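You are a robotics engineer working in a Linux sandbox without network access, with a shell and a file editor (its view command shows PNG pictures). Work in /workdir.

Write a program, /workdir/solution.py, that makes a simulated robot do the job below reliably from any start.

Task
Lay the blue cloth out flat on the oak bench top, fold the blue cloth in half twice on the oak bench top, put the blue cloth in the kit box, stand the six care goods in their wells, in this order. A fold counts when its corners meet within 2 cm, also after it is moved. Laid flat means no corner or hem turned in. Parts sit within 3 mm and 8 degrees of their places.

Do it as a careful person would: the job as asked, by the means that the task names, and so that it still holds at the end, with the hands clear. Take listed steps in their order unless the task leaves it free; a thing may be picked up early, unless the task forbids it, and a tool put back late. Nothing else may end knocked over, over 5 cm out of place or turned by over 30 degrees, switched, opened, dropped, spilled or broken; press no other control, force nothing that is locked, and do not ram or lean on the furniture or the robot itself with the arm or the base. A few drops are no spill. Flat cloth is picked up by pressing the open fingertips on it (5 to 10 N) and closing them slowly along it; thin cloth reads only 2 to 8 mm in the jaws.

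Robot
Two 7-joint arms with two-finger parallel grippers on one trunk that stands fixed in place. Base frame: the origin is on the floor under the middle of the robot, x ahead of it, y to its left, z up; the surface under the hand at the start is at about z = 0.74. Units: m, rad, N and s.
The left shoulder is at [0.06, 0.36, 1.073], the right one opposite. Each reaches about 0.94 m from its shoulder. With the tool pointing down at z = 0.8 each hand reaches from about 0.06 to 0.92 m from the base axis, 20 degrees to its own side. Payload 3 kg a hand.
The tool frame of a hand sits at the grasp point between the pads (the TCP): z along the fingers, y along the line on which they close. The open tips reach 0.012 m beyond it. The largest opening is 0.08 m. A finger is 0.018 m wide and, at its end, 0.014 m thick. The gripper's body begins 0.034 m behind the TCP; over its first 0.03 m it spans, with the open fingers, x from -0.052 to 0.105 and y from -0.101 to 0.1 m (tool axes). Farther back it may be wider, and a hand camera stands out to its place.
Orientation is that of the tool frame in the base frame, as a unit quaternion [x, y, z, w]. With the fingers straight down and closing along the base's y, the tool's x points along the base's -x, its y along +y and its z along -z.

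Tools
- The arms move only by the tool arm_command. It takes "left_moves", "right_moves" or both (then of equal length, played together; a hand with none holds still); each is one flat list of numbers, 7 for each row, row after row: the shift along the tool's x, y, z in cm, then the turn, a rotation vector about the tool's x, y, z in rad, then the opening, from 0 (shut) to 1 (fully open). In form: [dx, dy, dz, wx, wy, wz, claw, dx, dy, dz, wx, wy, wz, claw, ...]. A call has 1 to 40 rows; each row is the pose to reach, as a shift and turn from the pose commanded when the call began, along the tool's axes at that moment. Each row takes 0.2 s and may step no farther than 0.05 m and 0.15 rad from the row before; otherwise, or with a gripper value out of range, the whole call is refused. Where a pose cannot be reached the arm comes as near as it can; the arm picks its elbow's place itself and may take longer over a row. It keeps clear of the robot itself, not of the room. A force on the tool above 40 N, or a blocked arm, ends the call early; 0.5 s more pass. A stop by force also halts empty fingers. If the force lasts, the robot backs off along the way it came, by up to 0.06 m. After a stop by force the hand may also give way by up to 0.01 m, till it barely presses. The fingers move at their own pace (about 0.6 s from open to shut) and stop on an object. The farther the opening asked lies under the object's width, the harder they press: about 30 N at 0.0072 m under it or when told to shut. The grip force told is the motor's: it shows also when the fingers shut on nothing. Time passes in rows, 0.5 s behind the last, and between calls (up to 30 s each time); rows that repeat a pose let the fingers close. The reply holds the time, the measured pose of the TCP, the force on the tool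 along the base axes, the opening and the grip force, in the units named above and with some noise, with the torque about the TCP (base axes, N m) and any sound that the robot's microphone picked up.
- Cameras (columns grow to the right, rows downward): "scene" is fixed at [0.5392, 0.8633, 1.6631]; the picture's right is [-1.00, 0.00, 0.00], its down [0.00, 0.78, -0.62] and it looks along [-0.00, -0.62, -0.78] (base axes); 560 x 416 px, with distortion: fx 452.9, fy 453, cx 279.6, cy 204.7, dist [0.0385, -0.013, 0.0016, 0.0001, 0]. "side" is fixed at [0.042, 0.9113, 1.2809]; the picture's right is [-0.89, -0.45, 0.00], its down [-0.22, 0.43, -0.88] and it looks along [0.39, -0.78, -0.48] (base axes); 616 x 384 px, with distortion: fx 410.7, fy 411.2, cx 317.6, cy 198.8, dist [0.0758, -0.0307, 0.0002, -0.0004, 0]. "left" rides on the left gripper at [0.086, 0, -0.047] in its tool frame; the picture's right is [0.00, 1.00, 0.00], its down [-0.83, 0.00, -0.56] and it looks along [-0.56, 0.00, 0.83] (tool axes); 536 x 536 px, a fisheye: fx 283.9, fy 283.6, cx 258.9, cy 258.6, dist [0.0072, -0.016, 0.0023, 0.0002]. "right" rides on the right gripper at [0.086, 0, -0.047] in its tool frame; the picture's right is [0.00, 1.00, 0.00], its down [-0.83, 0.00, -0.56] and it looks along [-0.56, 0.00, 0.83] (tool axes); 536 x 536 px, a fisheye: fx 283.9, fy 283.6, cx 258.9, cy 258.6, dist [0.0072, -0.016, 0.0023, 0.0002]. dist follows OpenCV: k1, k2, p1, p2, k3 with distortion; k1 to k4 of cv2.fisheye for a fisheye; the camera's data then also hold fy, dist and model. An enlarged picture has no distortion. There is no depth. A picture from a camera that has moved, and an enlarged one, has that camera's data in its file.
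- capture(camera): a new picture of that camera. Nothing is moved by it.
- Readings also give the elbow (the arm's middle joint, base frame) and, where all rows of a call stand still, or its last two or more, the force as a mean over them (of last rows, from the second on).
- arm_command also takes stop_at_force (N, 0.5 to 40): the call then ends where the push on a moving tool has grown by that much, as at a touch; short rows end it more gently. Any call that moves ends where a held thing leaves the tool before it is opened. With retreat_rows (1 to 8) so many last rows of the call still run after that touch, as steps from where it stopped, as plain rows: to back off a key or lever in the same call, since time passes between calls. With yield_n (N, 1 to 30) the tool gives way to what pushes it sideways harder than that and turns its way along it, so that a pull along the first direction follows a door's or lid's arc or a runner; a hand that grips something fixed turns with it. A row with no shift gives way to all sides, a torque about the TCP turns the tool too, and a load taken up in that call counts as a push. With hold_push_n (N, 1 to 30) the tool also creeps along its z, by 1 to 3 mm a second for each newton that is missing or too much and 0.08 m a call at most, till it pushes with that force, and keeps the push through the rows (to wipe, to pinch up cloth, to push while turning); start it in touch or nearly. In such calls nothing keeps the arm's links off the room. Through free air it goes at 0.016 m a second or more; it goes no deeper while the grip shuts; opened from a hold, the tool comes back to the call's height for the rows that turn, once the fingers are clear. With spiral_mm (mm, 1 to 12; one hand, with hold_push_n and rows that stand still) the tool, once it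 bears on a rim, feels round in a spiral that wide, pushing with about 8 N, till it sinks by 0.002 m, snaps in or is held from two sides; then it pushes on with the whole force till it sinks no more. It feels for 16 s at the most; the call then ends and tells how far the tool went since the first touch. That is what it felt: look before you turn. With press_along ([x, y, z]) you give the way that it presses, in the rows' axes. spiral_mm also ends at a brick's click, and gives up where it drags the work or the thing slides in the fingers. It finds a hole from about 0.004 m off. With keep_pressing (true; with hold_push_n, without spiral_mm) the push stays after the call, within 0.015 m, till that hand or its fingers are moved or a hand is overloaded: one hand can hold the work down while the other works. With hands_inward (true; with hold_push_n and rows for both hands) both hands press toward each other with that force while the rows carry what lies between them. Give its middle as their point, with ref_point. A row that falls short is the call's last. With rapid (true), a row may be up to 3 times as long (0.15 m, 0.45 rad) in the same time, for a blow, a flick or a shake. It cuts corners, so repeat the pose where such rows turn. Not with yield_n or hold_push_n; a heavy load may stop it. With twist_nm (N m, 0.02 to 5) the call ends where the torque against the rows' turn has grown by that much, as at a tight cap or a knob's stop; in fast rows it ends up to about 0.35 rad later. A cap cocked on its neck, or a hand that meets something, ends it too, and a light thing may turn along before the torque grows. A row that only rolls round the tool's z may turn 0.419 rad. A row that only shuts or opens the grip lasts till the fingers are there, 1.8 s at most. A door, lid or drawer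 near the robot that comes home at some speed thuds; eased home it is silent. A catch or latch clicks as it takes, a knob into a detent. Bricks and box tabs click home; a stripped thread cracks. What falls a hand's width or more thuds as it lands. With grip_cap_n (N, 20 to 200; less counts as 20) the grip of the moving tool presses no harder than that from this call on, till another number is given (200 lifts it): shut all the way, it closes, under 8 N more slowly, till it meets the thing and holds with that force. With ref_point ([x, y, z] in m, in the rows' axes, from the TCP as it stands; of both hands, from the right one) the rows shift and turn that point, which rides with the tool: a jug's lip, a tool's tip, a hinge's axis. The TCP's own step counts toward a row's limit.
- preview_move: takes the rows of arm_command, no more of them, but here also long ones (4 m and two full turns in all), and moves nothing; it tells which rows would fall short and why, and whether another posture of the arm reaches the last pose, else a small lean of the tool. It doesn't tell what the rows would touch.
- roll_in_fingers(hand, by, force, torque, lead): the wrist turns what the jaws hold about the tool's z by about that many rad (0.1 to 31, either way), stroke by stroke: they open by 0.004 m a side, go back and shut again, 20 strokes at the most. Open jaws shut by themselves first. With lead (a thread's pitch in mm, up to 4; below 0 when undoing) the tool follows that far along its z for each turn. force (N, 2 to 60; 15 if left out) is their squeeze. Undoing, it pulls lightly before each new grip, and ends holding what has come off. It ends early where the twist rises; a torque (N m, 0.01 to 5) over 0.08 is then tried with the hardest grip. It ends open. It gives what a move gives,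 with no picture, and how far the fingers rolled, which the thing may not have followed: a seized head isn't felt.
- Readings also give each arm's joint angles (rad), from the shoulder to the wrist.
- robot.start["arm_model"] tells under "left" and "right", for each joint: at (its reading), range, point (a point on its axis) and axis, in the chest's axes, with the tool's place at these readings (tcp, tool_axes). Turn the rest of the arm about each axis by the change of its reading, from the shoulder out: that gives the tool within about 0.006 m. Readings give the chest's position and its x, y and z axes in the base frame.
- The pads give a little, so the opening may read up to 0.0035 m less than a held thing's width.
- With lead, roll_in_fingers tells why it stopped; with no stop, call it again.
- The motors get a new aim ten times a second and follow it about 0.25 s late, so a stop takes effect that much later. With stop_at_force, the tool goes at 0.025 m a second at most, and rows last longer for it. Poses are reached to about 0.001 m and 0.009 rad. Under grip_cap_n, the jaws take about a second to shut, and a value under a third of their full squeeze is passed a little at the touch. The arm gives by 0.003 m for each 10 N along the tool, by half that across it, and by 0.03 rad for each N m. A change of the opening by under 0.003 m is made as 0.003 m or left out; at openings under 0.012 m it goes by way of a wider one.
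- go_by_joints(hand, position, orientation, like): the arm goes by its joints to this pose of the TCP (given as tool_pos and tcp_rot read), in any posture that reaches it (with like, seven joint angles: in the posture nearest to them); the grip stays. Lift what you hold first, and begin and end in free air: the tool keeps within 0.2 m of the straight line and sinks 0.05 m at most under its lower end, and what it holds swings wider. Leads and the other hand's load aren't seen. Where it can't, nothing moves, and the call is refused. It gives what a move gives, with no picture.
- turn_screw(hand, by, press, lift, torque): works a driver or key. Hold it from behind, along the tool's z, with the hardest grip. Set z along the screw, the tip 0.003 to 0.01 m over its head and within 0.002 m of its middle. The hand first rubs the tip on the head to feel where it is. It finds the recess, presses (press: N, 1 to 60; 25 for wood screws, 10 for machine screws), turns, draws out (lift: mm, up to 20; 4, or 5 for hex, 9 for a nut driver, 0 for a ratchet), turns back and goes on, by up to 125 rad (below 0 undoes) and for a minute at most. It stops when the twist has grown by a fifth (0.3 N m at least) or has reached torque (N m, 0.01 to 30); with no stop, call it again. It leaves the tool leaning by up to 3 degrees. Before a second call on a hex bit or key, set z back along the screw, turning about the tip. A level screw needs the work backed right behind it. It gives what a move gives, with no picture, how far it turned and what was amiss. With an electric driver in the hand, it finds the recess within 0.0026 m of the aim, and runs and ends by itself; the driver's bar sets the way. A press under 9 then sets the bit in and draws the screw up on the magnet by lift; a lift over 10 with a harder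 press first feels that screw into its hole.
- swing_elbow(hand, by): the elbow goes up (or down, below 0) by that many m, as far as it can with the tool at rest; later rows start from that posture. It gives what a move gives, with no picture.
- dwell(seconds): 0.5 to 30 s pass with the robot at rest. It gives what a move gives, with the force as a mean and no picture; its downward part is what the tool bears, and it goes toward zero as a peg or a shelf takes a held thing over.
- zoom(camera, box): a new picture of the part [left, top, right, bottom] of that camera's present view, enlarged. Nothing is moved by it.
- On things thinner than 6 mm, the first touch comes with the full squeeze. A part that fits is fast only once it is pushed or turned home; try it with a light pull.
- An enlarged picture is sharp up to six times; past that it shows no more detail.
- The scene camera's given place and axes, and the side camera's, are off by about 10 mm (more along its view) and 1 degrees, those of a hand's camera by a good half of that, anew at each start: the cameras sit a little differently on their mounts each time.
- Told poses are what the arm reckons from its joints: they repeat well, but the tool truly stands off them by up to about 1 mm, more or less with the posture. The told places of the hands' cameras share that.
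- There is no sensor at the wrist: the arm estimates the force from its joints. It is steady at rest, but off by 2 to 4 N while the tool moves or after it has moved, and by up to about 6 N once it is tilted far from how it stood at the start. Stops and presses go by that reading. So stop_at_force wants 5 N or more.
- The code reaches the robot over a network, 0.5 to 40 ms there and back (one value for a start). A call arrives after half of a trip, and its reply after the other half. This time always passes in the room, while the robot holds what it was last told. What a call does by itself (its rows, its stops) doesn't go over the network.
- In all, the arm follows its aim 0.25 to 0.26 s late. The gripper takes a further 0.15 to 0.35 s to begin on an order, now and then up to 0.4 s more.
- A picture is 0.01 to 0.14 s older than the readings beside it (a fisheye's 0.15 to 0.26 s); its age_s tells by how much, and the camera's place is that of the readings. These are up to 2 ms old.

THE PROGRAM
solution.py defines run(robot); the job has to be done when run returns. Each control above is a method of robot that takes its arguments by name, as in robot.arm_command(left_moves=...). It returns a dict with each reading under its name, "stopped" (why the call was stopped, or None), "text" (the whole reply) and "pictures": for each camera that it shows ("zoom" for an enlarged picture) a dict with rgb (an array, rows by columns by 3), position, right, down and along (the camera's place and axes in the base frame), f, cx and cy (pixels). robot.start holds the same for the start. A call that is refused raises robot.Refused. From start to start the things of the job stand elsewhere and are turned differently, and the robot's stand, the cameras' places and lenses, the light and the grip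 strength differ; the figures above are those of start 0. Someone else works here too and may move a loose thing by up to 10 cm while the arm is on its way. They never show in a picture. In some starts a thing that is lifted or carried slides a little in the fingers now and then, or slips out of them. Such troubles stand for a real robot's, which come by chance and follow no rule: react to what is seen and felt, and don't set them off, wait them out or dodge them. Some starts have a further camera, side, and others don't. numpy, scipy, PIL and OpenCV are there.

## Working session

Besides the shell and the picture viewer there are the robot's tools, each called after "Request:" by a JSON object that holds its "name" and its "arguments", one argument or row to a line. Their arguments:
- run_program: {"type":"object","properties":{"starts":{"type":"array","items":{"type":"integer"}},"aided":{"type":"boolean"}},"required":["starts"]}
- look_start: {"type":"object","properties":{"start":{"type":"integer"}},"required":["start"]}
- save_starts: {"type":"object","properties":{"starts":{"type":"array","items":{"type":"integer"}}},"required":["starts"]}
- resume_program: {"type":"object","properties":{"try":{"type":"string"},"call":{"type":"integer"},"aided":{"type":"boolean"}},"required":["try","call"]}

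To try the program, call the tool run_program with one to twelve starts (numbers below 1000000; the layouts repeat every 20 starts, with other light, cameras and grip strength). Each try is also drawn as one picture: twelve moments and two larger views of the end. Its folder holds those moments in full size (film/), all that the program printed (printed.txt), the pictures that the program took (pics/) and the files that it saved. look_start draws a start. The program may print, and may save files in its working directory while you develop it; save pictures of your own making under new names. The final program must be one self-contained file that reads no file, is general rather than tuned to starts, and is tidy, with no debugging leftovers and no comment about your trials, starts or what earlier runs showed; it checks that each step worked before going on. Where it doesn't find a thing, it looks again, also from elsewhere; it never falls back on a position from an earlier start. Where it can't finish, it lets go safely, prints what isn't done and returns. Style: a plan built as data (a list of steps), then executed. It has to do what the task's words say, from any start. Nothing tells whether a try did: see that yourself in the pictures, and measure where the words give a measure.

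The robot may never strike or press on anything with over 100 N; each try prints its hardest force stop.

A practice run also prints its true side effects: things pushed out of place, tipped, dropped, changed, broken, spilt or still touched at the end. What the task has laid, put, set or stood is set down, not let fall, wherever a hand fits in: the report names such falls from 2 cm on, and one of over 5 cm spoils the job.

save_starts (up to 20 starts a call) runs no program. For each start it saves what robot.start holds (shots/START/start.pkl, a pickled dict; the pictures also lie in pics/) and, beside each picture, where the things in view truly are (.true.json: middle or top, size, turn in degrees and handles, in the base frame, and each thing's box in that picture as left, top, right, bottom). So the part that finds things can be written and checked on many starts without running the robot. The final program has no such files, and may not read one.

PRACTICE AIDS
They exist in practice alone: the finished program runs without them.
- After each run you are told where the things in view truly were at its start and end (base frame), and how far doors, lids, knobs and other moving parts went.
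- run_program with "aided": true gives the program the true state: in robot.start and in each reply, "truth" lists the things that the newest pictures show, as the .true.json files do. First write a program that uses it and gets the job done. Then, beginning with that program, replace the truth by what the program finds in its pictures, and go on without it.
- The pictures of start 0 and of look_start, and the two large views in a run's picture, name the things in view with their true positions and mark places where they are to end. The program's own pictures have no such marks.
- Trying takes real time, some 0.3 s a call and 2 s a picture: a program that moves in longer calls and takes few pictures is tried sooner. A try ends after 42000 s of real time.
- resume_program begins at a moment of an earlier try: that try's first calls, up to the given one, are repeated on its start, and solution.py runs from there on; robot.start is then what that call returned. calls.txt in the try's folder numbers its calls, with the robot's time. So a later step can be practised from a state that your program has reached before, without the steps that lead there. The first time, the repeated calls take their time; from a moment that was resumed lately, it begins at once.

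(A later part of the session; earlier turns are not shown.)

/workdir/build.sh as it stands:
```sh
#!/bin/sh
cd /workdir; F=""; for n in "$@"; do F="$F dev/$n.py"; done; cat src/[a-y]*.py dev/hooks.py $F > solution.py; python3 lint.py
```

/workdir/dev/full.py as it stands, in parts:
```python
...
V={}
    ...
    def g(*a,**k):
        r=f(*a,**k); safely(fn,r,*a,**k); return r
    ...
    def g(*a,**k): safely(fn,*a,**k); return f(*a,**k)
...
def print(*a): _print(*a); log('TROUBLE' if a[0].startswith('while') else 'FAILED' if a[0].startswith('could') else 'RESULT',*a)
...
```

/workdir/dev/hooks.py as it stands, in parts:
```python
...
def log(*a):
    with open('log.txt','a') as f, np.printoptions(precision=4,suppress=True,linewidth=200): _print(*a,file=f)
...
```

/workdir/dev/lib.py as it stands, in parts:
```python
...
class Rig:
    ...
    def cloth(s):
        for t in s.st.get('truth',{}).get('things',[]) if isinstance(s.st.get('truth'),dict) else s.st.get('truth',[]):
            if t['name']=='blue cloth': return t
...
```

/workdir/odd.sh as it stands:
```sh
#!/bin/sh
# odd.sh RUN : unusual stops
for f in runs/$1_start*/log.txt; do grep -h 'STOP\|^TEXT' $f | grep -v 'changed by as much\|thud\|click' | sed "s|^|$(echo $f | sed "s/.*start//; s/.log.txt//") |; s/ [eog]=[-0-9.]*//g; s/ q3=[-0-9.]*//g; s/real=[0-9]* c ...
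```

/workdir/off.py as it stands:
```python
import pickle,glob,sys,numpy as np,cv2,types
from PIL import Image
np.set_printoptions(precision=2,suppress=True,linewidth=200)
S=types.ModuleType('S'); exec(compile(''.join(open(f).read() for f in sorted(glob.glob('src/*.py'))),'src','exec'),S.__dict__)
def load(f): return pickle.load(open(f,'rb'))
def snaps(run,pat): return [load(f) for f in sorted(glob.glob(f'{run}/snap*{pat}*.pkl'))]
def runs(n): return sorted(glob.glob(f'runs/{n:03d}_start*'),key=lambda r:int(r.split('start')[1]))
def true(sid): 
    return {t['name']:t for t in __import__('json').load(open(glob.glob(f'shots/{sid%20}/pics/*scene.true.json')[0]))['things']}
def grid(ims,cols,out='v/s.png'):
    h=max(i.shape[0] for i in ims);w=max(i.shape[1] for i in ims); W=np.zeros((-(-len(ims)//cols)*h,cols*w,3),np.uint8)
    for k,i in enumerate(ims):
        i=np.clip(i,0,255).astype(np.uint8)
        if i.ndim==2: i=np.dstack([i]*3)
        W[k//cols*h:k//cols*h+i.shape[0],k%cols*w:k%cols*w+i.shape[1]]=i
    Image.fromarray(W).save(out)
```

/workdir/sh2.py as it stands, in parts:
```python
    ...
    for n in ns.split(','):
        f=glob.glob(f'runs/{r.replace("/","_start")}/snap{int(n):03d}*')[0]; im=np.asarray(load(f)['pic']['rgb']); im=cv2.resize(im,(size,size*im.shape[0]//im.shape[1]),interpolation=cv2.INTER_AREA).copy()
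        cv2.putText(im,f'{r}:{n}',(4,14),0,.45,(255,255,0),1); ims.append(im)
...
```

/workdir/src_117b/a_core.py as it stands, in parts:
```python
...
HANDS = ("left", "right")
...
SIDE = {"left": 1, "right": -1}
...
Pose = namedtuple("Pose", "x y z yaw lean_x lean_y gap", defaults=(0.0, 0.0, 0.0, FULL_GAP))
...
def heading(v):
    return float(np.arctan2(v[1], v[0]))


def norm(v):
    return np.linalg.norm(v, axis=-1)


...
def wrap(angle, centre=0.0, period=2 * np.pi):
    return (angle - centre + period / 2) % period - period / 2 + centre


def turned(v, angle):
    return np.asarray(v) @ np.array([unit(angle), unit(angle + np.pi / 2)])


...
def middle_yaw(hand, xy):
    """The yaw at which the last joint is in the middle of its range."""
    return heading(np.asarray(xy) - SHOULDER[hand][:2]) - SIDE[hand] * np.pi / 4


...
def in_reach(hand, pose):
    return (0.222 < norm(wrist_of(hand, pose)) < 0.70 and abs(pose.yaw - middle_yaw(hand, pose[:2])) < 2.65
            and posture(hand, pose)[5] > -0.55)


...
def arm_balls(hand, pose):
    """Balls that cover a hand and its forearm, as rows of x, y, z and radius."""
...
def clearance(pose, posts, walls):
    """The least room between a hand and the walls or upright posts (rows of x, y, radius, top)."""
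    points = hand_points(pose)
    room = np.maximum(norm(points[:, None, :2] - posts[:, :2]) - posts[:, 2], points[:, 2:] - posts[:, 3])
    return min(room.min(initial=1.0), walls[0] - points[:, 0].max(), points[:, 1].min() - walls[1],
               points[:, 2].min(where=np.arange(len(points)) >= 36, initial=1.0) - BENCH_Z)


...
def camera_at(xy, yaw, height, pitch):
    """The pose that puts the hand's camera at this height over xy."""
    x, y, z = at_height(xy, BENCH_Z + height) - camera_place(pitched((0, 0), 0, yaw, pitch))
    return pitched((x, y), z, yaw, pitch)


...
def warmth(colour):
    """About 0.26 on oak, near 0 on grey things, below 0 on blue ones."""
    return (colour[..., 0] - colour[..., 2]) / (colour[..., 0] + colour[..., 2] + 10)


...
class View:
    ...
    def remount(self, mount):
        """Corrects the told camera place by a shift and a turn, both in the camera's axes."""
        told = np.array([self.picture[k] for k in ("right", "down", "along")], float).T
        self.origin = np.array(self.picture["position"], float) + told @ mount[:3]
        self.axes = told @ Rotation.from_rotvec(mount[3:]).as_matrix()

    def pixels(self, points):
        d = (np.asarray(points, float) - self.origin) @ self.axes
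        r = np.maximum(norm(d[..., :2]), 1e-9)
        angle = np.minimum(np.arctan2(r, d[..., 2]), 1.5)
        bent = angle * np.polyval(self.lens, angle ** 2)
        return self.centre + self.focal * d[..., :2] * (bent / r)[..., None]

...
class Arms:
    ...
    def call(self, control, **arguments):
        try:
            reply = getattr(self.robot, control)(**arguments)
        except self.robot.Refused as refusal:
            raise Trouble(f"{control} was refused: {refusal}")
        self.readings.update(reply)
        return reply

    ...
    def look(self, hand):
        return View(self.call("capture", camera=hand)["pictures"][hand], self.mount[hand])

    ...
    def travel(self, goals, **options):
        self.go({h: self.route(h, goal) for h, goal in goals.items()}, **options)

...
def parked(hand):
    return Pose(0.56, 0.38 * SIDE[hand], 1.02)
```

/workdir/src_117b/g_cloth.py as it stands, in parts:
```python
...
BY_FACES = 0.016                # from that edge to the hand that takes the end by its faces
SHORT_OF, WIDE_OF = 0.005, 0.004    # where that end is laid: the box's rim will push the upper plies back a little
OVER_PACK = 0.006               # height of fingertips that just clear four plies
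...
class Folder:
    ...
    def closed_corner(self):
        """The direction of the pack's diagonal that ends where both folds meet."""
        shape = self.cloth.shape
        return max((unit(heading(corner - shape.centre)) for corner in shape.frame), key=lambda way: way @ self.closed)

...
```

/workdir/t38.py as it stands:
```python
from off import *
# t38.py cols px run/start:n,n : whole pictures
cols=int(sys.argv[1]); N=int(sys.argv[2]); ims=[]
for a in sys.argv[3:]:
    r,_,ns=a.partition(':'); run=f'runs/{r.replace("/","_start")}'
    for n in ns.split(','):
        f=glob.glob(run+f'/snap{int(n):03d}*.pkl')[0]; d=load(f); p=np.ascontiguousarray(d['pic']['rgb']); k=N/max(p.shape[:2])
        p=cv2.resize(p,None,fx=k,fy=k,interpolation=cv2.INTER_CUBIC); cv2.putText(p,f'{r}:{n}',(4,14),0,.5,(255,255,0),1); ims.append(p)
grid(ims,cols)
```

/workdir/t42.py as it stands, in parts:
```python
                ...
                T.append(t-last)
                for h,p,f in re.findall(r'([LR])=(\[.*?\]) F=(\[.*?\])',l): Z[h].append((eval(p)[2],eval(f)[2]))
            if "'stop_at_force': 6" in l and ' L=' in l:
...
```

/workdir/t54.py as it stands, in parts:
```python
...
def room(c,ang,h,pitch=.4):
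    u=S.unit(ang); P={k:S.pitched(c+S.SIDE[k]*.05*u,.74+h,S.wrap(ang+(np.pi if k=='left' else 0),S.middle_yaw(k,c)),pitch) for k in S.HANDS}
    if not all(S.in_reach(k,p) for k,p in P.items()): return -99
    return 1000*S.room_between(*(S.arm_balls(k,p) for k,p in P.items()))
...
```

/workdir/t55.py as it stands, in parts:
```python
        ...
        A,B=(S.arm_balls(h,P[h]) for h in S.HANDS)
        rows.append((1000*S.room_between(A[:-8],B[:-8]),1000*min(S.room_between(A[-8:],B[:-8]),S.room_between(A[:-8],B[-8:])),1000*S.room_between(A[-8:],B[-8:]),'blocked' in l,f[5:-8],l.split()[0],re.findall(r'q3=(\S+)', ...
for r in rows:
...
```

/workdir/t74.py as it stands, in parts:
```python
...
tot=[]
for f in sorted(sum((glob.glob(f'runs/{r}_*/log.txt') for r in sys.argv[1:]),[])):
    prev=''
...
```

```bash
cd /workdir && sed -i 's/^SHORT_OF, WIDE_OF = 0.005, 0.004 /SHORT_OF, WIDE_OF = 0.001, 0.008 /' src/g_cloth.py && grep -n "SHORT_OF" src/g_cloth.py && cat > dev/look.py <<'EOF'
def zoom_at(a,hand,xy,z,half=.04,tag='z'):
    v=a.look(hand); P=np.array([[*xy,z]]); uv=v.pixels(P)[0]; r=max(half/norm(P[0]-v.origin)*v.focal[0],45)
    TAG[0]=tag; a.call('zoom',camera=hand,box=[int(np.clip(q,0,535)) for q in (uv[0]-r,uv[1]-r,uv[0]+r,uv[1]+r)])
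def closeups(F,z,hand):
    a=F.arms; s=F.cloth.shape; out=-F.closed_corner(); xy=max(s.frame,key=lambda c:c@out)-.012*out
    for tag,ang,dist,h in V.get('views',(('top',np.pi,.0,.2),('in',np.pi,.22,.16),('s1',np.pi/2,.2,.17),('s2',-np.pi/2,.2,.17),('out',0,.12,.17))):
        cam=xy+dist*turned(out,ang); yaw=heading(-turned(out,ang))
        best=None
        for hd in HANDS:
            for pitch in (0,.3,-.3,.45):
                p=camera_at(cam,wrap(yaw+np.pi,middle_yaw(hd,cam)),h,pitch)
                if in_reach(hd,p) and F.room.clearance(p)>.02 and best is None: best=(hd,p)
        log('VIEW',tag,best)
        if best:
            o=[k for k in HANDS if k!=best[0]][0]
            try: a.travel({o:parked(o)._replace(y=.5*SIDE[o]),best[0]:best[1]},within=.06,rest=1); zoom_at(a,best[0],xy,z,tag='z'+tag)
            except Trouble as e: log('TROUBLE',e)
EOF
python3 - <<'EOF'
import re
s=open('/workdir/dev/x.py').read()
print(s)
EOF
grep -n "def load" -A12 off.py; grep -n "def grid" -A12 off.py
```

```text
391:SHORT_OF, WIDE_OF = 0.001, 0.008    # where that end is laid: the box's rim will push the upper plies back a little
491:        landed = self.length - held + SHORT_OF
def run(robot):
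    V.update(variant()); g=V.get; globals().update({k:v for k,v in V.items() if k.isupper()}); a,room,C=rebuild(robot,g('base','077_start136')); F=Folder(C); room.look_at_box=lambda:None
    TAG[0]='see'; cam=[h for h in HANDS if h in robot.start['pictures']]; cam=cam[0] if len(cam)==1 else g('cam','left'); s=C.shape=C.outline_in(a.look(cam)); report('pre',s)
    F.closed=np.array([np.sign(s.centre[0]-np.mean(_TR['blue cloth']['own_corners'],0)[0]),0]); F.length=norm(np.subtract(*F.open_corners())); log('RES closed',F.closed,F.length,F.lane())
    for n in g('steps',('slide_over_edge','fold_second','smooth_pack','bring_to_box','stow')):
        if isinstance(n,float): globals()['OVER_PACK']=n; n='smooth_pack'
        try: log('CALL',n,_N[0]); getattr(F,n)()
        except Trouble as e:
            log('TROUBLE',e)
            if 'lie on' not in str(e): break

5:def load(f): return pickle.load(open(f,'rb'))
6-def snaps(run,pat): return [load(f) for f in sorted(glob.glob(f'{run}/snap*{pat}*.pkl'))]
7-def runs(n): return sorted(glob.glob(f'runs/{n:03d}_start*'),key=lambda r:int(r.split('start')[1]))
8-def true(sid): 
9-    return {t['name']:t for t in __import__('json').load(open(glob.glob(f'shots/{sid%20}/pics/*scene.true.json')[0]))['things']}
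10-def grid(ims,cols,out='v/s.png'):
11-    h=max(i.shape[0] for i in ims);w=max(i.shape[1] for i in ims); W=np.zeros((-(-len(ims)//cols)*h,cols*w,3),np.uint8)
12-    for k,i in enumerate(ims):
13-        i=np.clip(i,0,255).astype(np.uint8)
14-        if i.ndim==2: i=np.dstack([i]*3)
15-        W[k//cols*h:k//cols*h+i.shape[0],k%cols*w:k%cols*w+i.shape[1]]=i
16-    Image.fromarray(W).save(out)
10:def grid(ims,cols,out='v/s.png'):
11-    h=max(i.shape[0] for i in ims);w=max(i.shape[1] for i in ims); W=np.zeros((-(-len(ims)//cols)*h,cols*w,3),np.uint8)
12-    for k,i in enumerate(ims):
13-        i=np.clip(i,0,255).astype(np.uint8)
14-        if i.ndim==2: i=np.dstack([i]*3)
15-        W[k//cols*h:k//cols*h+i.shape[0],k%cols*w:k%cols*w+i.shape[1]]=i
16-    Image.fromarray(W).save(out)
```

```bash
cd /workdir && sed -i 's/wrap(yaw+np.pi,middle_yaw(hd,cam))/wrap(yaw,middle_yaw(hd,cam))/' dev/look.py && cat >> dev/x.py <<'EOF'
        if g('close') and n in g('close'): closeups(F,.75,'left')
EOF
python3 - <<'EOF'
s=open('/workdir/dev/x.py').read().replace("break\n\n        if g(","break\n        if g(")
open('/workdir/dev/x.py','w').write(s)
EOF
./build.sh res full look x; echo "base='110_start158',close=('bring_to_box','stow')" > queue.txt
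```

```text
attr? room min
attr? goods get
unused start_id
unused thing
```

Request:
{"name": "resume_program", "arguments": {
  "try": "110_start158",
  "call": 130,
  "aided": true
}}

```text
start 158: the program ran to its end; ended at 375 s after 68 calls; force stops 0; side effects: none; picture: runs/121_start158/film.png
truly, at the start (base frame, m): blue cloth middle [0.644, 0.336, 0.758], its own corners [[0.549, 0.361, 0.762], [0.623, 0.332, 0.741], [0.617, 0.275, 0.755], [0.681, 0.449, 0.741]], 29% lying open; oak bench top top [0.69, 0.01, 0.74], turned -90.0 degrees; kit box top [0.6, -0.168, 0.744], turned -90.0 degrees; teal wash bottle middle [0.533, -0.497, 0.775], turned 136.0 degrees; yellow wax stick middle [0.396, -0.26, 0.768], turned -74.0 degrees; pink polish jar middle [0.565, -0.009, 0.761], turned -105.0 degrees; red dusting brush middle [0.408, -0.408, 0.768], turned -8.0 degrees; green silk reel middle [0.446, -0.416, 0.763], turned 88.0 degrees; purple pearl vial middle [0.474, -0.211, 0.765], turned 117.0 degrees; navy kit box middle [0.6, -0.22, 0.753], turned -90.0 degrees
truly, at the end (base frame, m): blue cloth middle [0.596, -0.164, 0.75], its own corners [[0.646, -0.094, 0.757], [0.648, -0.085, 0.746], [0.645, -0.083, 0.746], [0.647, -0.085, 0.745]], 24% lying open; oak bench top top [0.69, 0.01, 0.74], turned -90.0 degrees; kit box top [0.6, -0.168, 0.744], turned -90.0 degrees; teal wash bottle middle [0.533, -0.497, 0.775], turned 136.0 degrees; yellow wax stick middle [0.396, -0.26, 0.768], turned -74.0 degrees; pink polish jar middle [0.641, -0.438, 0.761], turned -147.0 degrees; red dusting brush middle [0.408, -0.408, 0.768], turned -8.0 degrees; green silk reel middle [0.446, -0.416, 0.763], turned 88.0 degrees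; purple pearl vial middle [0.474, -0.211, 0.765], turned 117.0 degrees; navy kit box middle [0.6, -0.22, 0.753], turned -90.0 degrees
```

```bash
cd /workdir; grep -E "VIEW|SHAPE|TROUBLE" runs/121_start158/log.txt | cut -c1-230; cat > t75.py <<'EOF'
from off import *
# t75.py cols px run/start.. : zoom pictures with true corners marked
cols=int(sys.argv[1]); N=int(sys.argv[2]); ims=[]
for a in sys.argv[3:]:
    r,_,pat=a.partition(':'); run=f'runs/{r.replace("/","_start")}'
    for f in sorted(glob.glob(run+f'/snap*_z{pat}*.pkl')):
        d=load(f); p=d['pic']
        if 'dist' in p and p.get('model')=='fisheye': continue
        im=np.float32(p['rgb']); h,w=im.shape[:2]; im=cv2.GaussianBlur(im,(0,0),1.); m=S.warmth(im)<-.2
        med=np.median(im[m],0) if m.any() else im.mean((0,1)); im=np.clip((im-med)*2+[90,130,190],0,255).astype(np.uint8)
        im=cv2.resize(im,(N,N*h//w),interpolation=cv2.INTER_AREA)
        told=np.array([p[k] for k in('right','down','along')]).T
        for c in d['cloth']['own_corners']:
            q=(np.array(c)-p['position'])@told; uv=(q[:2]/q[2]*p['f']+[p['cx'],p['cy']])*N/w
            cv2.circle(im,(int(uv[0]),int(uv[1])),2,(255,0,0),-1); cv2.putText(im,f'{(c[2]-.74)*1000:.0f}',(int(uv[0])+3,int(uv[1])),0,.35,(255,255,255),1)
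        cv2.putText(im,f.split('/')[-1][4:-4],(4,14),0,.45,(0,0,0),1); ims.append(im); print(f,w,h,p['f'])
grid(ims,cols)
EOF
python3 t75.py 5 330 121/158
```

```text
SHAPE pre area 0.495 frame [144 291] miss 6 | open 0.51 top 0.755 [ 10 283   6 282 283 282] [[3, 141, -4], [1, 141, 6], [-4, -142, 0], [1, -141, -4]]
SHAPE f2 area 0.258 frame [144 151] miss 7 | open 0.27 top 0.772 [17  4  4 19 16  7] [[-2, 6, 11], [-3, -3, -4], [1, -3, -3], [4, -1, -6]]
SHAPE sm area 0.256 frame [144 150] miss 7 | open 0.26 top 0.772 [11  5  4 12 12  8] [[-3, 4, 7], [-4, -2, -3], [1, -3, -3], [4, 1, -3]]
SHAPE f3 area 0.256 frame [144 149] miss 8 | open 0.27 top 0.771 [11  4  4 12 12  7] [[2, -4, 7], [3, 2, -3], [-1, 3, -3], [-4, 0, -3]]
VIEW top None
VIEW in ('left', Pose(x=np.float64(0.7329946560659352), y=np.float64(0.06891282177749375), z=np.float64(0.853), yaw=0.8018390258126937, lean_x=np.float64(0.0), lean_y=np.float64(0.0), gap=0.08))
VIEW s1 ('left', Pose(x=np.float64(0.7442518998575723), y=np.float64(0.24448410206620053), z=np.float64(0.863), yaw=-0.7689573009822033, lean_x=np.float64(0.0), lean_y=np.float64(-0.0), gap=0.08))
VIEW s2 None
VIEW out ('left', Pose(x=np.float64(0.8621491085384101), y=np.float64(0.20238547951557648), z=np.float64(0.8396844472382213), yaw=-2.3397536277770996, lean_x=np.float64(0.2086158886759365), lean_y=np.float64(0.21559084162354686), 
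SHAPE box area 0.236 frame [145 146] miss 12 | open 0.24 top 0.781 [14  3  3 15 15  1] [[-1, -7, 8], [1, 2, -3], [-2, 4, -3], [0, 2, -4]]
VIEW top ('left', Pose(x=np.float64(0.6924844307627219), y=np.float64(-0.015695550604071934), z=np.float64(0.8929999999999999), yaw=0.9601663668924059, lean_x=np.float64(0.0), lean_y=np.float64(0.0), gap=0.08))
VIEW in ('left', Pose(x=np.float64(0.5663400185709776), y=np.float64(-0.195938684378425), z=np.float64(0.853), yaw=0.9601663668924056, lean_x=np.float64(0.0), lean_y=np.float64(0.0), gap=0.08))
VIEW s1 ('left', Pose(x=np.float64(0.5497747184956026), y=np.float64(-0.020788489307415184), z=np.float64(0.863), yaw=-0.6106299599024911, lean_x=np.float64(0.0), lean_y=np.float64(-0.0), gap=0.08))
VIEW s2 ('right', Pose(x=np.float64(0.7365721480435685), y=np.float64(-0.15151997103340464), z=np.float64(0.863), yaw=2.5309626936873015, lean_x=np.float64(-0.0), lean_y=np.float64(0.0), gap=0.08))
VIEW out ('left', Pose(x=np.float64(0.6626684787901278), y=np.float64(-0.05829847313255539), z=np.float64(0.863), yaw=-2.1814262866973877, lean_x=np.float64(-0.0), lean_y=np.float64(-0.0), gap=0.08))
runs/121_start158/snap008_zin_left.pkl 536 536 1428.2
runs/121_start158/snap010_zs1_left.pkl 536 536 1521.1
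runs/121_start158/snap012_zout_left.pkl 536 536 1140.1
runs/121_start158/snap015_ztop_left.pkl 536 536 754.6
runs/121_start158/snap017_zin_left.pkl 536 536 1431.7
runs/121_start158/snap019_zs1_left.pkl 536 536 1521.1
runs/121_start158/snap021_zs2_right.pkl 536 536 1525.1
runs/121_start158/snap023_zout_left.pkl 536 536 1294.0
```

View /workdir/v/s.png

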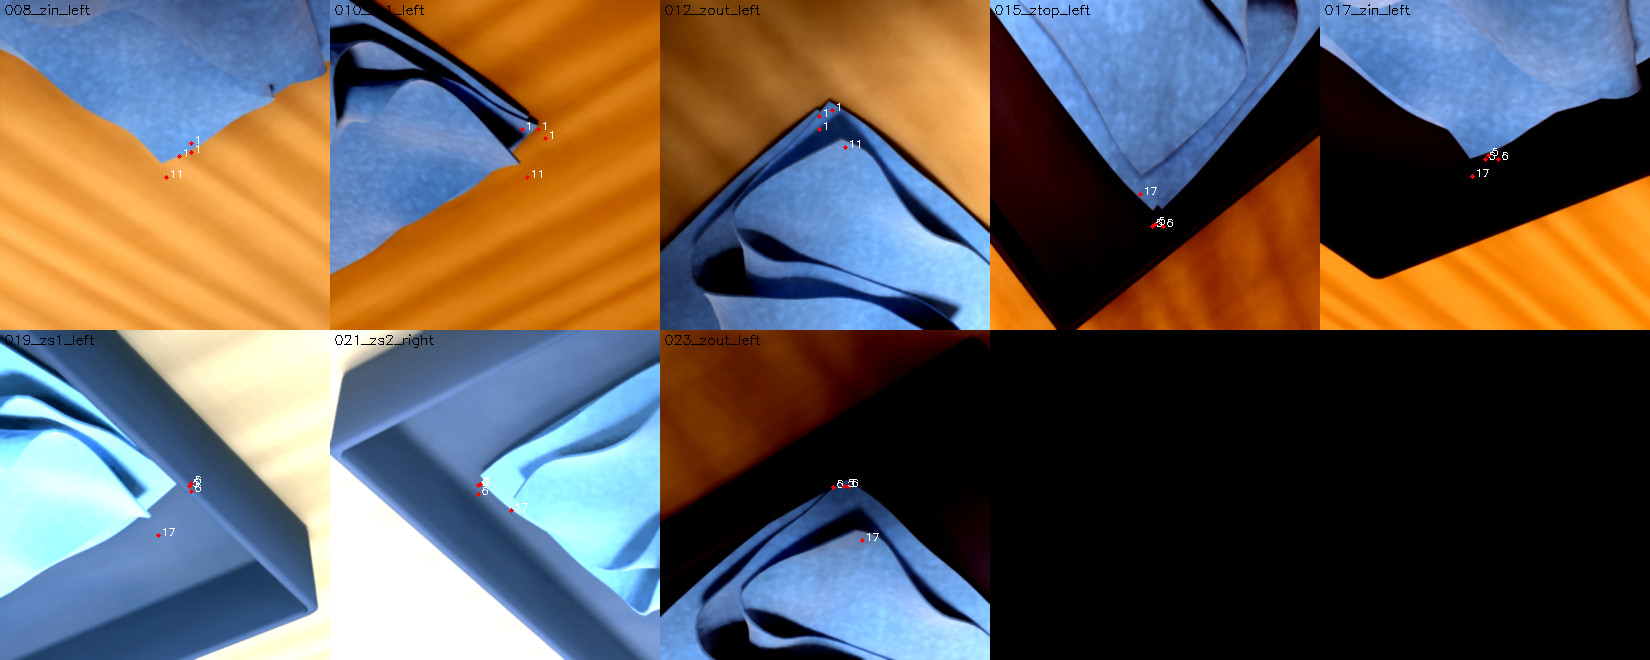

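```bash
cd /workdir && grep -n -B6 "not inside" runs/120_start195/log.txt | cut -c1-200 | head -8; grep -n -B22 -m1 "not to be seen" runs/120_start190/log.txt | cut -c1-230; ./odd.sh 120 | cut -c1-260 | head -40
```

```text
219-#165  n=6  real=634 clk=331.0 R=[0.7024, -0.297, 0.9295, 1.5665, -0.0049, -0.2966] F=[-2.2, -0.1, 0.6] o=0.0797 g=0.1 e=-0.319 q3=-0.051
220-#166 snap33 right see_put-cloth-box ([[0.734, -0.14, 0.755], [0.736, -0.134, 0.749], [0.739, -0.132, 0.748], [0.739, -0.134, 0.745]], 0.24, 0.777)
221-follow 0.0005955297337307526
222-#167  n=8  real=636 clk=333.4 L=[0.5802, 0.5198, 0.9595, -1.568, 0.0028, 0.0] F=[1.8, -0.6, 0.6] o=0.08 g=0.2 e=0.3931 q3=-0.091 R=[0.7021, -0.1422, 1.0398, 1.5708, 0.0043, -0.4522] F=[-0.6, 0.9, 
223-#168 snap34 right see_put-cloth-box ([[0.734, -0.14, 0.755], [0.736, -0.134, 0.749], [0.739, -0.132, 0.748], [0.739, -0.134, 0.745]], 0.24, 0.777)
224-SHAPE box area 0.233 frame [144 144] miss 16 | open 0.24 top 0.777 [ 8  3  3 12 11  5] [[-3, -5, 6], [-1, 1, 0], [2, 3, -1], [2, 1, -4]]
225:FAILED could not put the cloth in the kit box: the cloth is not inside the box
--
282-#213  n=5  real=854 clk=461.6 L=[0.4774, 0.0862, 0.7542, -0.2083, 0.0024, 0.0038] F=[-1.0, -1.0, 0.6] o=0.0441 g=0.3 e=0.2169 q3=-0.11 R=[0.6784, -0.0321, 0.7534, 2.3029, 0.0008, 0.0018] F=[-2.5, -1.4, 1.2] o=0.0441 g=0.1 e=-0
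283-#214  n=17 {'hold_push_n': 7} real=910 clk=476.7 L=[0.4835, 0.0822, 0.7543, -0.1983, 0.0044, 0.0036] F=[-1.4, -0.2, 7.5] o=0.0029 g=11.0 e=0.2148 q3=-0.11 R=[0.6739, -0.0294, 0.7531, 2.3056, 0.0016, 0.0037] F=[-2.4, -2.4, 6.3]
284-#215  n=1  real=913 clk=477.4 L=[0.4825, 0.0829, 0.7811, -0.2003, 0.0044, 0.0036] F=[-0.5, 0.0, -0.8] o=0.0029 g=10.7 e=0.2261 q3=-0.131 R=[0.6721, -0.029, 0.7788, 2.3056, -0.0028, 0.0035] F=[0.3, -0.7, -0.1] o=0.0023 g=28.6 e
285-hold {'left': 0.0029, 'right': 0.0023}
286-#216  n=13  real=934 clk=481.3 L=[0.7993, 0.2082, 1.0506, -1.2438, 0.0463, -0.011] F=[-0.4, -0.4, -0.9] o=0.0029 g=10.6 e=0.293 q3=-0.159 R=[0.7972, -0.01, 1.0516, 1.2664, 0.2724, 0.1277] F=[-2.0, 0.5, 1.0] o=0.0023 g=28.9 e=-
287-#217  n=14 {'stop_at_force': 6} real=954 clk=484.8 L=[0.7972, 0.2726, 1.0508, -1.247, 0.0049, -0.0035] F=[-0.5, -5.7, -1.1] o=0.0029 g=11.4 e=0.3111 q3=-0.211 R=[0.7971, -0.0725, 1.0505, 1.2641, 0.1915, 0.0707] F=[-0.6, 5.4, 0
288-#218  n=14  real=973 clk=488.1 L=[0.4662, 0.3176, 0.7599, -1.2326, -0.0192, 0.0455] F=[-0.9, -5.3, -1.0] o=0.0029 g=10.4 e=0.309 q3=-0.185 R=[0.4676, -0.0244, 0.7596, 1.267, 0.0032, 0.0024] F=[-1.3, 2.9, 0.2] o=0.0023 g=29.3 e
289-#219  n=3  real=979 clk=489.2 L=[0.4665, 0.3165, 0.7549, -1.2338, -0.0158, 0.0504] F=[-0.2, -5.0, 4.0] o=0.0027 g=10.1 e=0.3062 q3=-0.185 R=[0.4676, -0.0237, 0.7537, 1.267, 0.0032, 0.0024] F=[-2.7, 2.8, 2.5] o=0.0023 g=28.8 e=
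290-#220  n=10 {'hold_push_n': 6} real=991 clk=491.8 L=[0.4519, 0.3255, 0.7544, -1.2354, -0.0173, 0.0516] F=[-0.3, -1.2, 5.2] o=0.0439 g=0.6 e=0.311 q3=-0.182 R=[0.4527, -0.0308, 0.752, 1.2654, -0.0008, 0.0044] F=[-0.8, 3.6, 7.6] 
291-#221  n=6  real=1001 clk=494.2 L=[0.4511, 0.326, 0.7551, -1.2354, -0.0245, 0.0518] F=[-1.8, -0.7, 0.2] o=0.0437 g=0.0 e=0.3107 q3=-0.185 R=[0.4522, -0.0319, 0.7528, 1.2654, -0.0024, 0.0032] F=[-1.1, -0.2, 0.3] o=0.0437 g=0.1 e
292-#222  n=5  real=1004 clk=495.8 L=[0.4511, 0.3462, 0.8542, -1.2354, -0.0245, 0.0518] F=[-0.5, -0.6, -1.3] o=0.0437 g=0.0 e=0.355 q3=-0.393 R=[0.4519, -0.0517, 0.853, 1.2654, -0.0024, 0.0032] F=[-0.4, -0.3, -0.1] o=0.0437 g=0.0 
293-#223  n=13  real=1006 clk=499.1 L=[0.5795, 0.0024, 1.0402, -1.5679, 0.0022, 0.4508] F=[-1.9, 1.1, 0.8] o=0.0798 g=0.1 e=0.2152 q3=-0.082 R=[0.5804, -0.3599, 0.9612, 1.5651, -0.0028, -0.0028] F=[-0.9, -0.2, 0.6] o=0.0796 g=0.1 
294-#224 snap44 left see_lay-cloth-flat ([[0.504, 0.336, 0.743], [0.554, 0.225, 0.748], [0.445, 0.08, 0.741], [0.588, 0.166, 0.741]], 0.36, 0.78)
295-#225  n=6  real=1008 clk=500.9 L=[0.4885, 0.1442, 1.0406, -1.5693, -0.0018, 0.4491] F=[-0.5, -1.1, 0.1] o=0.0798 g=0.0 e=0.3179 q3=-0.106 R=[0.5797, -0.3597, 0.9598, 1.5765, -0.0028, -0.0028] F=[-1.1, -0.4, 0.8] o=0.0796 g=0.0
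296-#226 snap45 left see_lay-cloth-flat ([[0.504, 0.336, 0.743], [0.554, 0.225, 0.748], [0.445, 0.08, 0.741], [0.588, 0.166, 0.741]], 0.36, 0.78)
297-#227  n=12  real=1012 clk=504.1 L=[0.5811, 0.5207, 0.9599, -1.5736, 0.0014, 0.0014] F=[-0.4, -0.1, -0.5] o=0.0798 g=0.2 e=0.373 q3=-0.545 R=[0.6049, -0.4804, 1.0402, 1.5722, 0.0046, -0.4464] F=[0.7, -0.8, 1.0] o=0.0796 g=0.1 e
298-#228 snap46 right see_lay-cloth-flat ([[0.504, 0.336, 0.743], [0.554, 0.225, 0.748], [0.445, 0.08, 0.741], [0.588, 0.166, 0.741]], 0.36, 0.78)
299-#229 go_by_joints n=0 {'hand': 'left'} real=1014 clk=505.8 L=[0.5809, 0.521, 0.9601, -1.5736, 0.0, 0.0028] F=[-0.4, -0.4, -1.2] o=0.0798 g=0.1 e=0.3959 q3=-0.017
300-#230  n=12  real=1016 clk=509.0 L=[0.5803, 0.5197, 0.9601, -1.5722, -0.0, -0.0028] F=[-1.4, 0.4, -1.0] o=0.0798 g=0.1 e=0.3959 q3=-0.017 R=[0.5809, -0.0933, 1.0396, 1.5708, 0.0014, -0.4522] F=[-1.0, -1.1, 1.1] o=0.0796 g=0.0 e
301-#231 snap47 right see_lay-cloth-flat ([[0.504, 0.336, 0.743], [0.554, 0.225, 0.748], [0.445, 0.08, 0.741], [0.588, 0.166, 0.741]], 0.36, 0.78)
302-#232  n=12  real=1019 clk=512.3 L=[0.4936, 0.135, 1.0395, -1.565, -0.0027, 0.4522] F=[0.7, 0.5, 0.7] o=0.0798 g=0.1 e=0.3121 q3=0.449 R=[0.5795, -0.3599, 0.9601, 1.5694, 0.0028, -0.0] F=[-1.6, -1.4, -0.4] o=0.0796 g=0.1 e=-0.3
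303-#233 snap48 left see_lay-cloth-flat ([[0.504, 0.336, 0.743], [0.554, 0.225, 0.748], [0.445, 0.08, 0.741], [0.588, 0.166, 0.741]], 0.36, 0.78)
304:TROUBLE while spreading the cloth: the cloth is not to be seen
181 TEXT left hand: row 1
181 #111  n=17 {'hold_push_n': 7}  L=[0.45, 0.09, 0.75, -0.86, -0.00, 0.00] F=[4.2, 0.5, -0.6] R=[0.67, 0.06, 0.75, 1.14, 0.19, 0.41] F=[-1.2, 0.3, 0.3] STOP stopped in row 12 (left hand): the arm was blocked (hand on the other arm)
181 #137  n=1   L=[0.56, 0.22, 0.78, -1.89, -0.00, -0.00] F=[-1.9, -1.2, 0.2] R=[0.60, -0.00, 0.78, 2.38, 0.00, 0.00] F=[-0.4, -1.3, 1.1] STOP stopped in row 1 (left hand): the held thing left the tool
182 #45  n=1   L=[0.57, 0.33, 0.78, -1.77, -0.00, -0.00] F=[1.1, -2.5, 0.2] R=[0.54, 0.19, 0.78, 1.58, 0.00, 0.15] F=[0.6, 0.9, 0.4] STOP stopped in row 1 (right hand): the held thing left the tool
182 #432  n=17 {'hold_push_n': 7}  R=[0.60, -0.05, 0.75, 0.77, 0.00, -0.00] F=[-2.4, -0.9, 2.8] STOP stopped in row 6 (right hand): the force on the tool passed its limit at 40 N (the readings are from after the stop)
183 #70  n=17 {'hold_push_n': 7}  L=[0.44, 0.31, 0.75, -1.01, -0.08, 0.12] F=[-3.9, -0.7, 7.0] R=[0.62, 0.14, 0.75, -0.02, 0.00, -0.0] F=[-0.1, 0.8, -1.5] STOP stopped in row 4 (left hand): the force on the tool passed its limit at 53 N (the readings are from 
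184 #51  n=1   R=[0.52, -0.04, 0.77, 0.68, -0.00, 0.00] F=[0.9, 0.5, -0.8] STOP stopped in row 1 (right hand): the force on the tool passed its limit at 40 N (the readings are from after the stop)
184 #81  n=17 {'hold_push_n': 7}  L=[0.47, 0.26, 0.75, -1.61, 0.0, 0.0] F=[1.2, 0.6, 1.9] R=[0.60, 0.11, 0.75, 3.05, 0.00, 0.00] F=[1.7, 0.0, 0.8] STOP stopped in row 12 (left hand): the force on the tool passed its limit at 40 N (the readings are from after t
184 #368  n=12   L=[0.60, 0.09, 0.79, 0.09, -0.14, -0.01] F=[1.2, -0.3, 0.2] R=[0.45, -0.02, 0.79, 1.46, -0.00, -0.00] F=[1.1, 0.6, -0.9] STOP stopped in row 2 (right hand): the arm was blocked (hand on the other arm)
184 #461  n=1   L=[0.73, 0.22, 0.78, -1.84, 0.00, 0.00] F=[1.4, -0.1, -0.2] R=[0.72, 0.02, 0.77, 2.32, 0.00, 0.00] F=[2.0, 0.1, -1.8] STOP stopped in row 1 (left hand): the held thing left the tool
185 #54  n=10 {'hold_push_n': 6}  L=[0.45, 0.40, 0.75, -1.86, -0.01, -0.04] F=[-1.1, -2.0, 0.6] R=[0.45, 0.05, 0.75, 0.71, 0.18, 0.16] F=[0.3, 0.5, -0.4] STOP stopped in row 8 (left hand): the force on the tool passed its limit at 40 N (the readings are from a
185 #63  n=17 {'hold_push_n': 7}  L=[0.59, 0.24, 0.75, -0.11, 0.00, -0.00] F=[-0.6, -0.8, 2.0] R=[0.46, 0.08, 0.75, 1.48, 0.00, -0.00] F=[0.0, 0.5, 0.5] STOP stopped in row 10 (right hand): the arm was blocked (hand on the other arm)
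185 #66  n=11   L=[0.58, 0.24, 0.78, -0.11, 0.00, -0.00] F=[0.3, -0.4, 0.4] R=[0.46, 0.08, 0.78, 1.48, 0.00, -0.00] F=[-1.0, 1.1, -1.4] STOP stopped in row 1 (left hand): the arm was blocked (arm near the other arm)
185 #152  n=17 {'hold_push_n': 7}  L=[0.60, 0.28, 0.75, -0.22, 0.00, 0.00] F=[0.8, 0.0, 1.0] R=[0.69, 0.07, 0.75, 2.01, 0.00, 0.00] F=[0.4, 0.4, 0.3] STOP stopped in row 5 (right hand): the force on the tool passed its limit at 40 N (the readings are from afte
185 #168  n=17 {'hold_push_n': 7}  L=[0.45, 0.40, 0.75, -0.42, -0.13, 0.06] F=[-0.3, 2.3, 2.7] R=[0.58, 0.25, 0.75, 0.18, 0.14, 0.02] F=[1.1, 0.2, -1.6] STOP stopped in row 10 (right hand): the arm was blocked (forearm on the other arm)
185 TEXT right hand: row 15 (row 15: the arm is stretched; short by 0.01 m and 0.10 rad)
185 #339  n=17 {'hold_push_n': 7}  L=[0.44, 0.24, 0.75, -0.89, -0.08, 0.11] F=[0.9, -0.5, 3.8] R=[0.54, 0.15, 0.75, 2.52, -0.36, 0.26] F=[-1.7, -0.3, 1.0] STOP stopped in row 9 (right hand): the held thing left the tool
185 #355  n=13   L=[0.62, 0.29, 0.79, -1.17, -0.00, 0.00] F=[-1.6, 1.4, 0.6] R=[0.68, 0.09, 0.78, -0.11, -0.00, -0.00] F=[0.1, 0.5, -1.1] STOP stopped in row 2 (right hand): the arm was blocked (forearm on the other arm)
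185 #366  n=17 {'hold_push_n': 7}  L=[0.61, 0.28, 0.75, -1.97, 0.00, -0.00] F=[0.6, 1.3, 0.7] R=[0.59, 0.14, 0.75, 0.98, 0.08, 0.12] F=[0.1, -0.2, 0.0] STOP stopped in row 10 (left hand): the held thing left the tool
187 #324  n=17 {'hold_push_n': 7}  L=[0.46, 0.29, 0.75, -1.65, 0.00, 0.00] F=[3.2, -0.5, 3.1] R=[0.59, 0.14, 0.75, -0.01, 0.00, -0.00] F=[-2.5, 1.6, 2.1] STOP stopped in row 13 (right hand): the arm was blocked (forearm on the other arm)
187 TEXT left hand: row 4 (row 4: the arm would meet the other arm; short by 0.01 m and 0.07 rad)
187 #403  n=17 {'hold_push_n': 7}  L=[0.56, 0.11, 0.75, -0.01, 0.00, -0.00] F=[1.0, 2.1, 3.8] R=[0.45, -0.05, 0.75, 1.36, -0.00, -0.00] F=[-1.2, -0.9, 2.5] STOP stopped in row 6 (right hand): the force on the tool passed its limit at 40 N (the readings are fro
188 #225  n=10 {'hold_push_n': 6}  L=[0.67, 0.29, 0.75, 0.83, -0.09, -0.10] F=[-3.0, -2.0, 2.4] R=[0.67, 0.04, 0.75, 1.94, -0.00, 0.00] F=[1.0, -1.3, 2.3] STOP stopped in row 9 (left hand): the force on the tool passed its limit at 40 N (the readings are from 
188 #312  n=17 {'hold_push_n': 7}  R=[0.55, 0.09, 0.75, 0.79, 0.0, 0.0] F=[0.4, 0.7, 1.2] STOP stopped in row 9 (right hand): the force on the tool passed its limit at 40 N (the readings are from after the stop)
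188 #348  n=16   L=[0.45, 0.15, 0.82, 0.35, 0.01, -0.01] F=[-0.7, -0.5, 4.7] R=[0.62, 0.10, 0.82, 2.10, -0.06, 0.13] F=[0.5, -2.4, 2.4] STOP stopped in row 2 (left hand): the arm was blocked
188 #349  n=1   L=[0.46, 0.15, 0.82, 0.36, 0.00, -0.00] F=[-1.1, -0.1, 0.3] R=[0.63, 0.10, 0.81, 2.09, -0.07, 0.12] F=[0.7, -1.5, -4.6] STOP stopped in row 1 (left hand): the arm was blocked (arm near the other arm)
188 #359  n=17 {'hold_push_n': 7}  L=[0.48, 0.16, 0.75, 0.38, 0.00, -0.00] F=[-0.6, -0.8, 1.7] R=[0.62, 0.10, 0.75, 2.66, -0.26, 0.14] F=[0.0, 0.4, 1.3] STOP stopped in row 10 (left hand): the held thing left the tool
188 #386  n=17 {'hold_push_n': 7}  L=[0.52, 0.22, 0.75, 0.19, 0.00, -0.00] F=[0.4, -0.2, 1.2] R=[0.67, 0.09, 0.75, 1.76, 0.00, 0.00] F=[-0.6, 1.6, -0.5] STOP stopped in row 11 (right hand): the arm was blocked (forearm on the other arm)
189 #47  n=17 {'hold_push_n': 7}  L=[0.54, 0.30, 0.75, -0.87, -0.00, -0.00] F=[0.0, 1.4, 1.9] R=[0.60, 0.11, 0.75, 1.16, 0.00, -0.00] F=[-0.4, -0.7, 2.7] STOP stopped in row 10 (left hand): the held thing left the tool
189 #212  n=15   L=[0.66, 0.01, 0.78, -1.15, 0.06, -0.13] F=[1.5, 1.1, 1.5] R=[0.47, -0.01, 0.78, 0.93, 0.08, 0.11] F=[-1.1, 1.3, 4.0] STOP stopped in row 2 (left hand): the arm was blocked (forearm on the other arm)
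189 #549  n=17 {'hold_push_n': 7}  R=[0.54, -0.21, 0.76, 1.44, 0.00, -0.00] F=[-0.1, -0.3, 3.0] STOP stopped in row 10 (right hand): the held thing left the tool
190 #52  n=17 {'hold_push_n': 7}  L=[0.56, 0.16, 0.75, -1.24, 0.00, -0.00] F=[0.8, -1.2, 0.1] R=[0.69, 0.06, 0.75, 1.60, 0.00, 0.14] F=[-1.1, -1.8, 0.5] STOP stopped in row 10 (right hand): the held thing left the tool
190 #59  n=10 {'hold_push_n': 6}  L=[0.45, 0.29, 0.75, -2.14, -0.02, -0.03] F=[-2.0, -1.2, 2.5] R=[0.45, -0.04, 0.75, 0.69, 0.00, -0.00] F=[-1.1, -0.6, -0.4] STOP stopped in row 8 (left hand): the force on the tool passed its limit at 40 N (the readings are fr
190 #68  n=17 {'hold_push_n': 7}  L=[0.43, 0.26, 0.75, -1.40, -0.02, 0.13] F=[-1.4, 0.0, 7.3] R=[0.58, 0.12, 0.75, -0.00, 0.0, 0.00] F=[-1.1, -0.2, 0.4] STOP stopped in row 9 (left hand): the force on the tool passed its limit at 42 N (the readings are from af
190 #342  n=17 {'hold_push_n': 7}  L=[0.47, 0.30, 0.75, -1.28, 0.00, 0.00] F=[-2.6, -2.1, 2.7] R=[0.45, 0.12, 0.75, 0.65, 0.11, 0.09] F=[-1.7, -1.0, 1.3] STOP stopped in row 10 (left hand): the held thing left the tool
190 TEXT left hand: row 1
193 #318  n=17 {'hold_push_n': 7}  L=[0.66, 0.13, 0.75, -1.97, -0.17, -0.41] F=[1.5, -1.2, -0.1] R=[0.51, 0.09, 0.75, -0.13, 0.30, -0.04] F=[1.8, -1.1, 1.2] STOP stopped in row 9 (right hand): the held thing left the tool
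193 TEXT right hand: row 15 (row 15: the arm is stretched; short by 0.01 m and 0.08 rad)
195 #193  n=10 {'hold_push_n': 6}  L=[0.49, 0.23, 0.75, -1.21, 0.07, -0.29] F=[0.9, 2.8, 3.5] R=[0.49, -0.04, 0.75, 0.96, -0.00, -0.00] F=[-1.5, 0.0, 2.2] STOP stopped in row 9 (left hand): the force on the tool passed its limit at 51 N (the readings are from 
195 TEXT left hand: row 1
```

```bash
cd /workdir && cat off.py | head -4; cat > t76.py <<'EOF'
from off import *
import re,sys
# room between the arms at two-handed pinches, blocked or not
B=[];OK=[]
for f in sorted(sum((glob.glob(f'runs/{r}_*/log.txt') for r in sys.argv[1:]),[])):
    for l in open(f):
        if ' L=[' in l and ' R=[' in l and ("'hold_push_n': 7" in l or 'blocked' in l):
            P=[S.Pose(*eval(re.search(h+r'=(\[.*?\])',l).group(1))) for h in 'LR']
            a,b=S.arm_balls('left',P[0]),S.arm_balls('right',P[1]); D=S.norm(a[:,None,:3]-b[:,:3])-a[:,3:]-b[:,3]
            i,j=np.unravel_index(D.argmin(),D.shape); q=re.findall(r'q3=(\S+)',l)
            if 'blocked' in l: print(f[5:17],l.split()[0],round(D.min()*1000),i,j,q,np.round([P[0].yaw,P[1].yaw],2),l[l.index('STOP')+13:].strip()[:70])
            else: OK.append(D.min()*1000)
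print(len(OK),np.histogram(OK,[0,30,35,40,45,50,60,80,500]))
EOF
python3 t76.py 110 117 120; python3 t38.py 2 500 120/190:44,45
```

```text
import pickle,glob,sys,numpy as np,cv2,types
from PIL import Image
np.set_printoptions(precision=2,suppress=True,linewidth=200)
S=types.ModuleType('S'); exec(compile(''.join(open(f).read() for f in sorted(glob.glob('src/*.py'))),'src','exec'),S.__dict__)
110_start154 #61 22 4 4 ['0.464', '0.265'] [-0.77  1.26] in row 2 (right hand): the arm was blocked; the commanded pose is now 
110_start154 #73 16 4 4 ['0.176', '0.29'] [-0.87  1.24] in row 12 (right hand): the arm was blocked (forearm on the other arm)
110_start157 #69 71 4 0 ['-0.19', '0.072'] [-1.44  2.87] in row 2 (left hand): the arm was blocked (arm near the other arm); th
110_start157 #70 71 4 0 ['-0.14', '0.07'] [-1.42  2.86] in row 10 (right hand): the arm was blocked (forearm on the other arm)
110_start157 #136 45 4 4 ['-0.339', '-0.131'] [-1.1  0.4] in row 17 (left hand): the arm was blocked (arm near the other arm); t
110_start157 #520 34 4 4 ['0.405', '-0.028'] [-0.85  0.82] in row 10 (right hand): the arm was blocked (forearm on the other arm)
110_start158 #73 33 4 0 ['-0.112', '0.309'] [-1.44  3.06] in row 11 (right hand): the arm was blocked (forearm on the other arm)
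110_start159 #308 25 4 4 ['0.255', '-0.094'] [-0.85  0.76] in row 2 (right hand): the arm was blocked; the commanded pose is now 
110_start159 #309 25 4 4 ['0.253', '-0.094'] [-0.85  0.76] in row 1 (left hand): the arm was blocked (arm near the other arm); th
110_start163 #72 31 12 10 ['-0.188', '0.164'] [-0.09  1.35] in row 1 (left hand): the arm was blocked (arm near the other arm); th
117_start169 #74 17 4 4 ['0.468', '0.271'] [-0.84  1.17] in row 2 (right hand): the arm was blocked; the commanded pose is now 
117_start169 #76 17 4 4 ['0.428', '0.276'] [-0.84  1.17] in row 1 (left hand): the arm was blocked (arm near the other arm); th
117_start174 #65 17 4 4 ['0.183', '0.131'] [-0.79  0.91] in row 2 (right hand): the arm was blocked; the commanded pose is now 
117_start174 #347 14 9 12 ['0.093', '0.147'] [-0.73  0.75] in row 1 (left hand): the arm was blocked (arm near the other arm); th
117_start175 #84 30 7 4 ['-0.297', '0.253'] [0.33 0.31] in row 2 (right hand): the arm was blocked (hand on the other arm); th
117_start175 #209 8 0 0 ['-0.155', '0.201'] [-0.12  1.42] in row 1 (left hand): the arm was blocked (arm near the other arm); th
117_start177 #311 158 0 4 ['0.171', '-1.854'] [-0.94  0.93] in row 4 (right hand): the arm was blocked (forearm on something outsi
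117_start177 #317 246 0 4 ['0.141', '-1.901'] [-0.96  0.97] in row 3 (right hand): the arm was blocked (forearm on something outsi
117_start177 #323 322 0 4 ['0.082', '-1.88'] [-0.97  0.99] in row 3 (right hand): the arm was blocked; the commanded pose is now 
117_start177 #329 393 0 4 ['0.021', '-1.855'] [-0.97  1.  ] in row 3 (right hand): the arm was blocked; the commanded pose is now 
117_start177 #335 374 12 4 ['0.019', '-1.785'] [-0.97  1.01] in row 3 (right hand): the arm was blocked (forearm on something outsi
117_start177 #341 348 12 4 ['0.031', '-1.766'] [-1.01  1.06] in row 4 (right hand): the arm was blocked (forearm on something outsi
117_start177 #347 340 12 4 ['0.033', '-1.695'] [-1.01  1.03] in row 3 (right hand): the arm was blocked (forearm on something outsi
117_start177 #353 337 12 4 ['0.033', '-1.709'] [-1.02  1.04] in row 3 (right hand): the arm was blocked; the commanded pose is now 
117_start177 #359 331 12 4 ['0.035', '-1.651'] [-1.03  1.06] in row 3 (right hand): the arm was blocked (forearm on something outsi
117_start177 #365 329 12 4 ['0.049', '-1.445'] [-1.06  1.08] in row 3 (right hand): the arm was blocked (forearm on something outsi
117_start178 #604 26 12 10 ['-0.098', '0.129'] [-0.12  1.09] in row 13 (right hand): the arm was blocked (hand on the other arm); t
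117_start178 #606 26 12 10 ['-0.098', '0.129'] [-0.12  1.1 ] in row 1 (left hand): the arm was blocked (arm near the other arm); th
117_start180 #364 21 4 4 ['0.169', '0.07'] [-0.89  1.35] in row 12 (left hand): the arm was blocked (hand on the other arm); th
117_start180 #367 21 4 4 ['0.326', '0.065'] [-0.91  1.34] in row 2 (right hand): the arm was blocked; the commanded pose is now 
120_start181 #111 28 9 12 ['0.047', '0.229'] [-0.87  1.15] in row 12 (left hand): the arm was blocked (hand on the other arm); th
120_start184 #368 28 0 0 ['-0.204', '0.393'] [0.1  1.46] in row 2 (right hand): the arm was blocked (hand on the other arm); th
120_start185 #63 27 0 0 ['-0.113', '0.028'] [-0.12  1.49] in row 10 (right hand): the arm was blocked (hand on the other arm); t
120_start185 #66 27 0 0 ['-0.133', '0.033'] [-0.12  1.49] in row 1 (left hand): the arm was blocked (arm near the other arm); th
120_start185 #168 39 12 12 ['-0.194', '0.094'] [-0.42  0.18] in row 10 (right hand): the arm was blocked (forearm on the other arm)
120_start185 #355 51 5 4 ['-0.229', '-0.061'] [-1.18 -0.12] in row 2 (right hand): the arm was blocked (forearm on the other arm);
120_start187 #324 18 4 4 ['-0.136', '-0.099'] [-1.66 -0.01] in row 13 (right hand): the arm was blocked (forearm on the other arm)
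120_start188 #348 15 0 4 ['-0.066', '0.124'] [0.36 2.1 ] in row 2 (left hand): the arm was blocked; the commanded pose is now t
120_start188 #349 16 0 4 ['-0.068', '0.126'] [0.36 2.1 ] in row 1 (left hand): the arm was blocked (arm near the other arm); th
120_start188 #386 20 0 4 ['-0.337', '-0.049'] [0.2  1.76] in row 11 (right hand): the arm was blocked (forearm on the other arm)
120_start189 #212 12 0 0 ['0.173', '0.244'] [-1.15  0.93] in row 2 (left hand): the arm was blocked (forearm on the other arm); 
685 (array([208, 107, 102,  63,  32,  51,  41,  80]), array([  0,  30,  35,  40,  45,  50,  60,  80, 500]))
```

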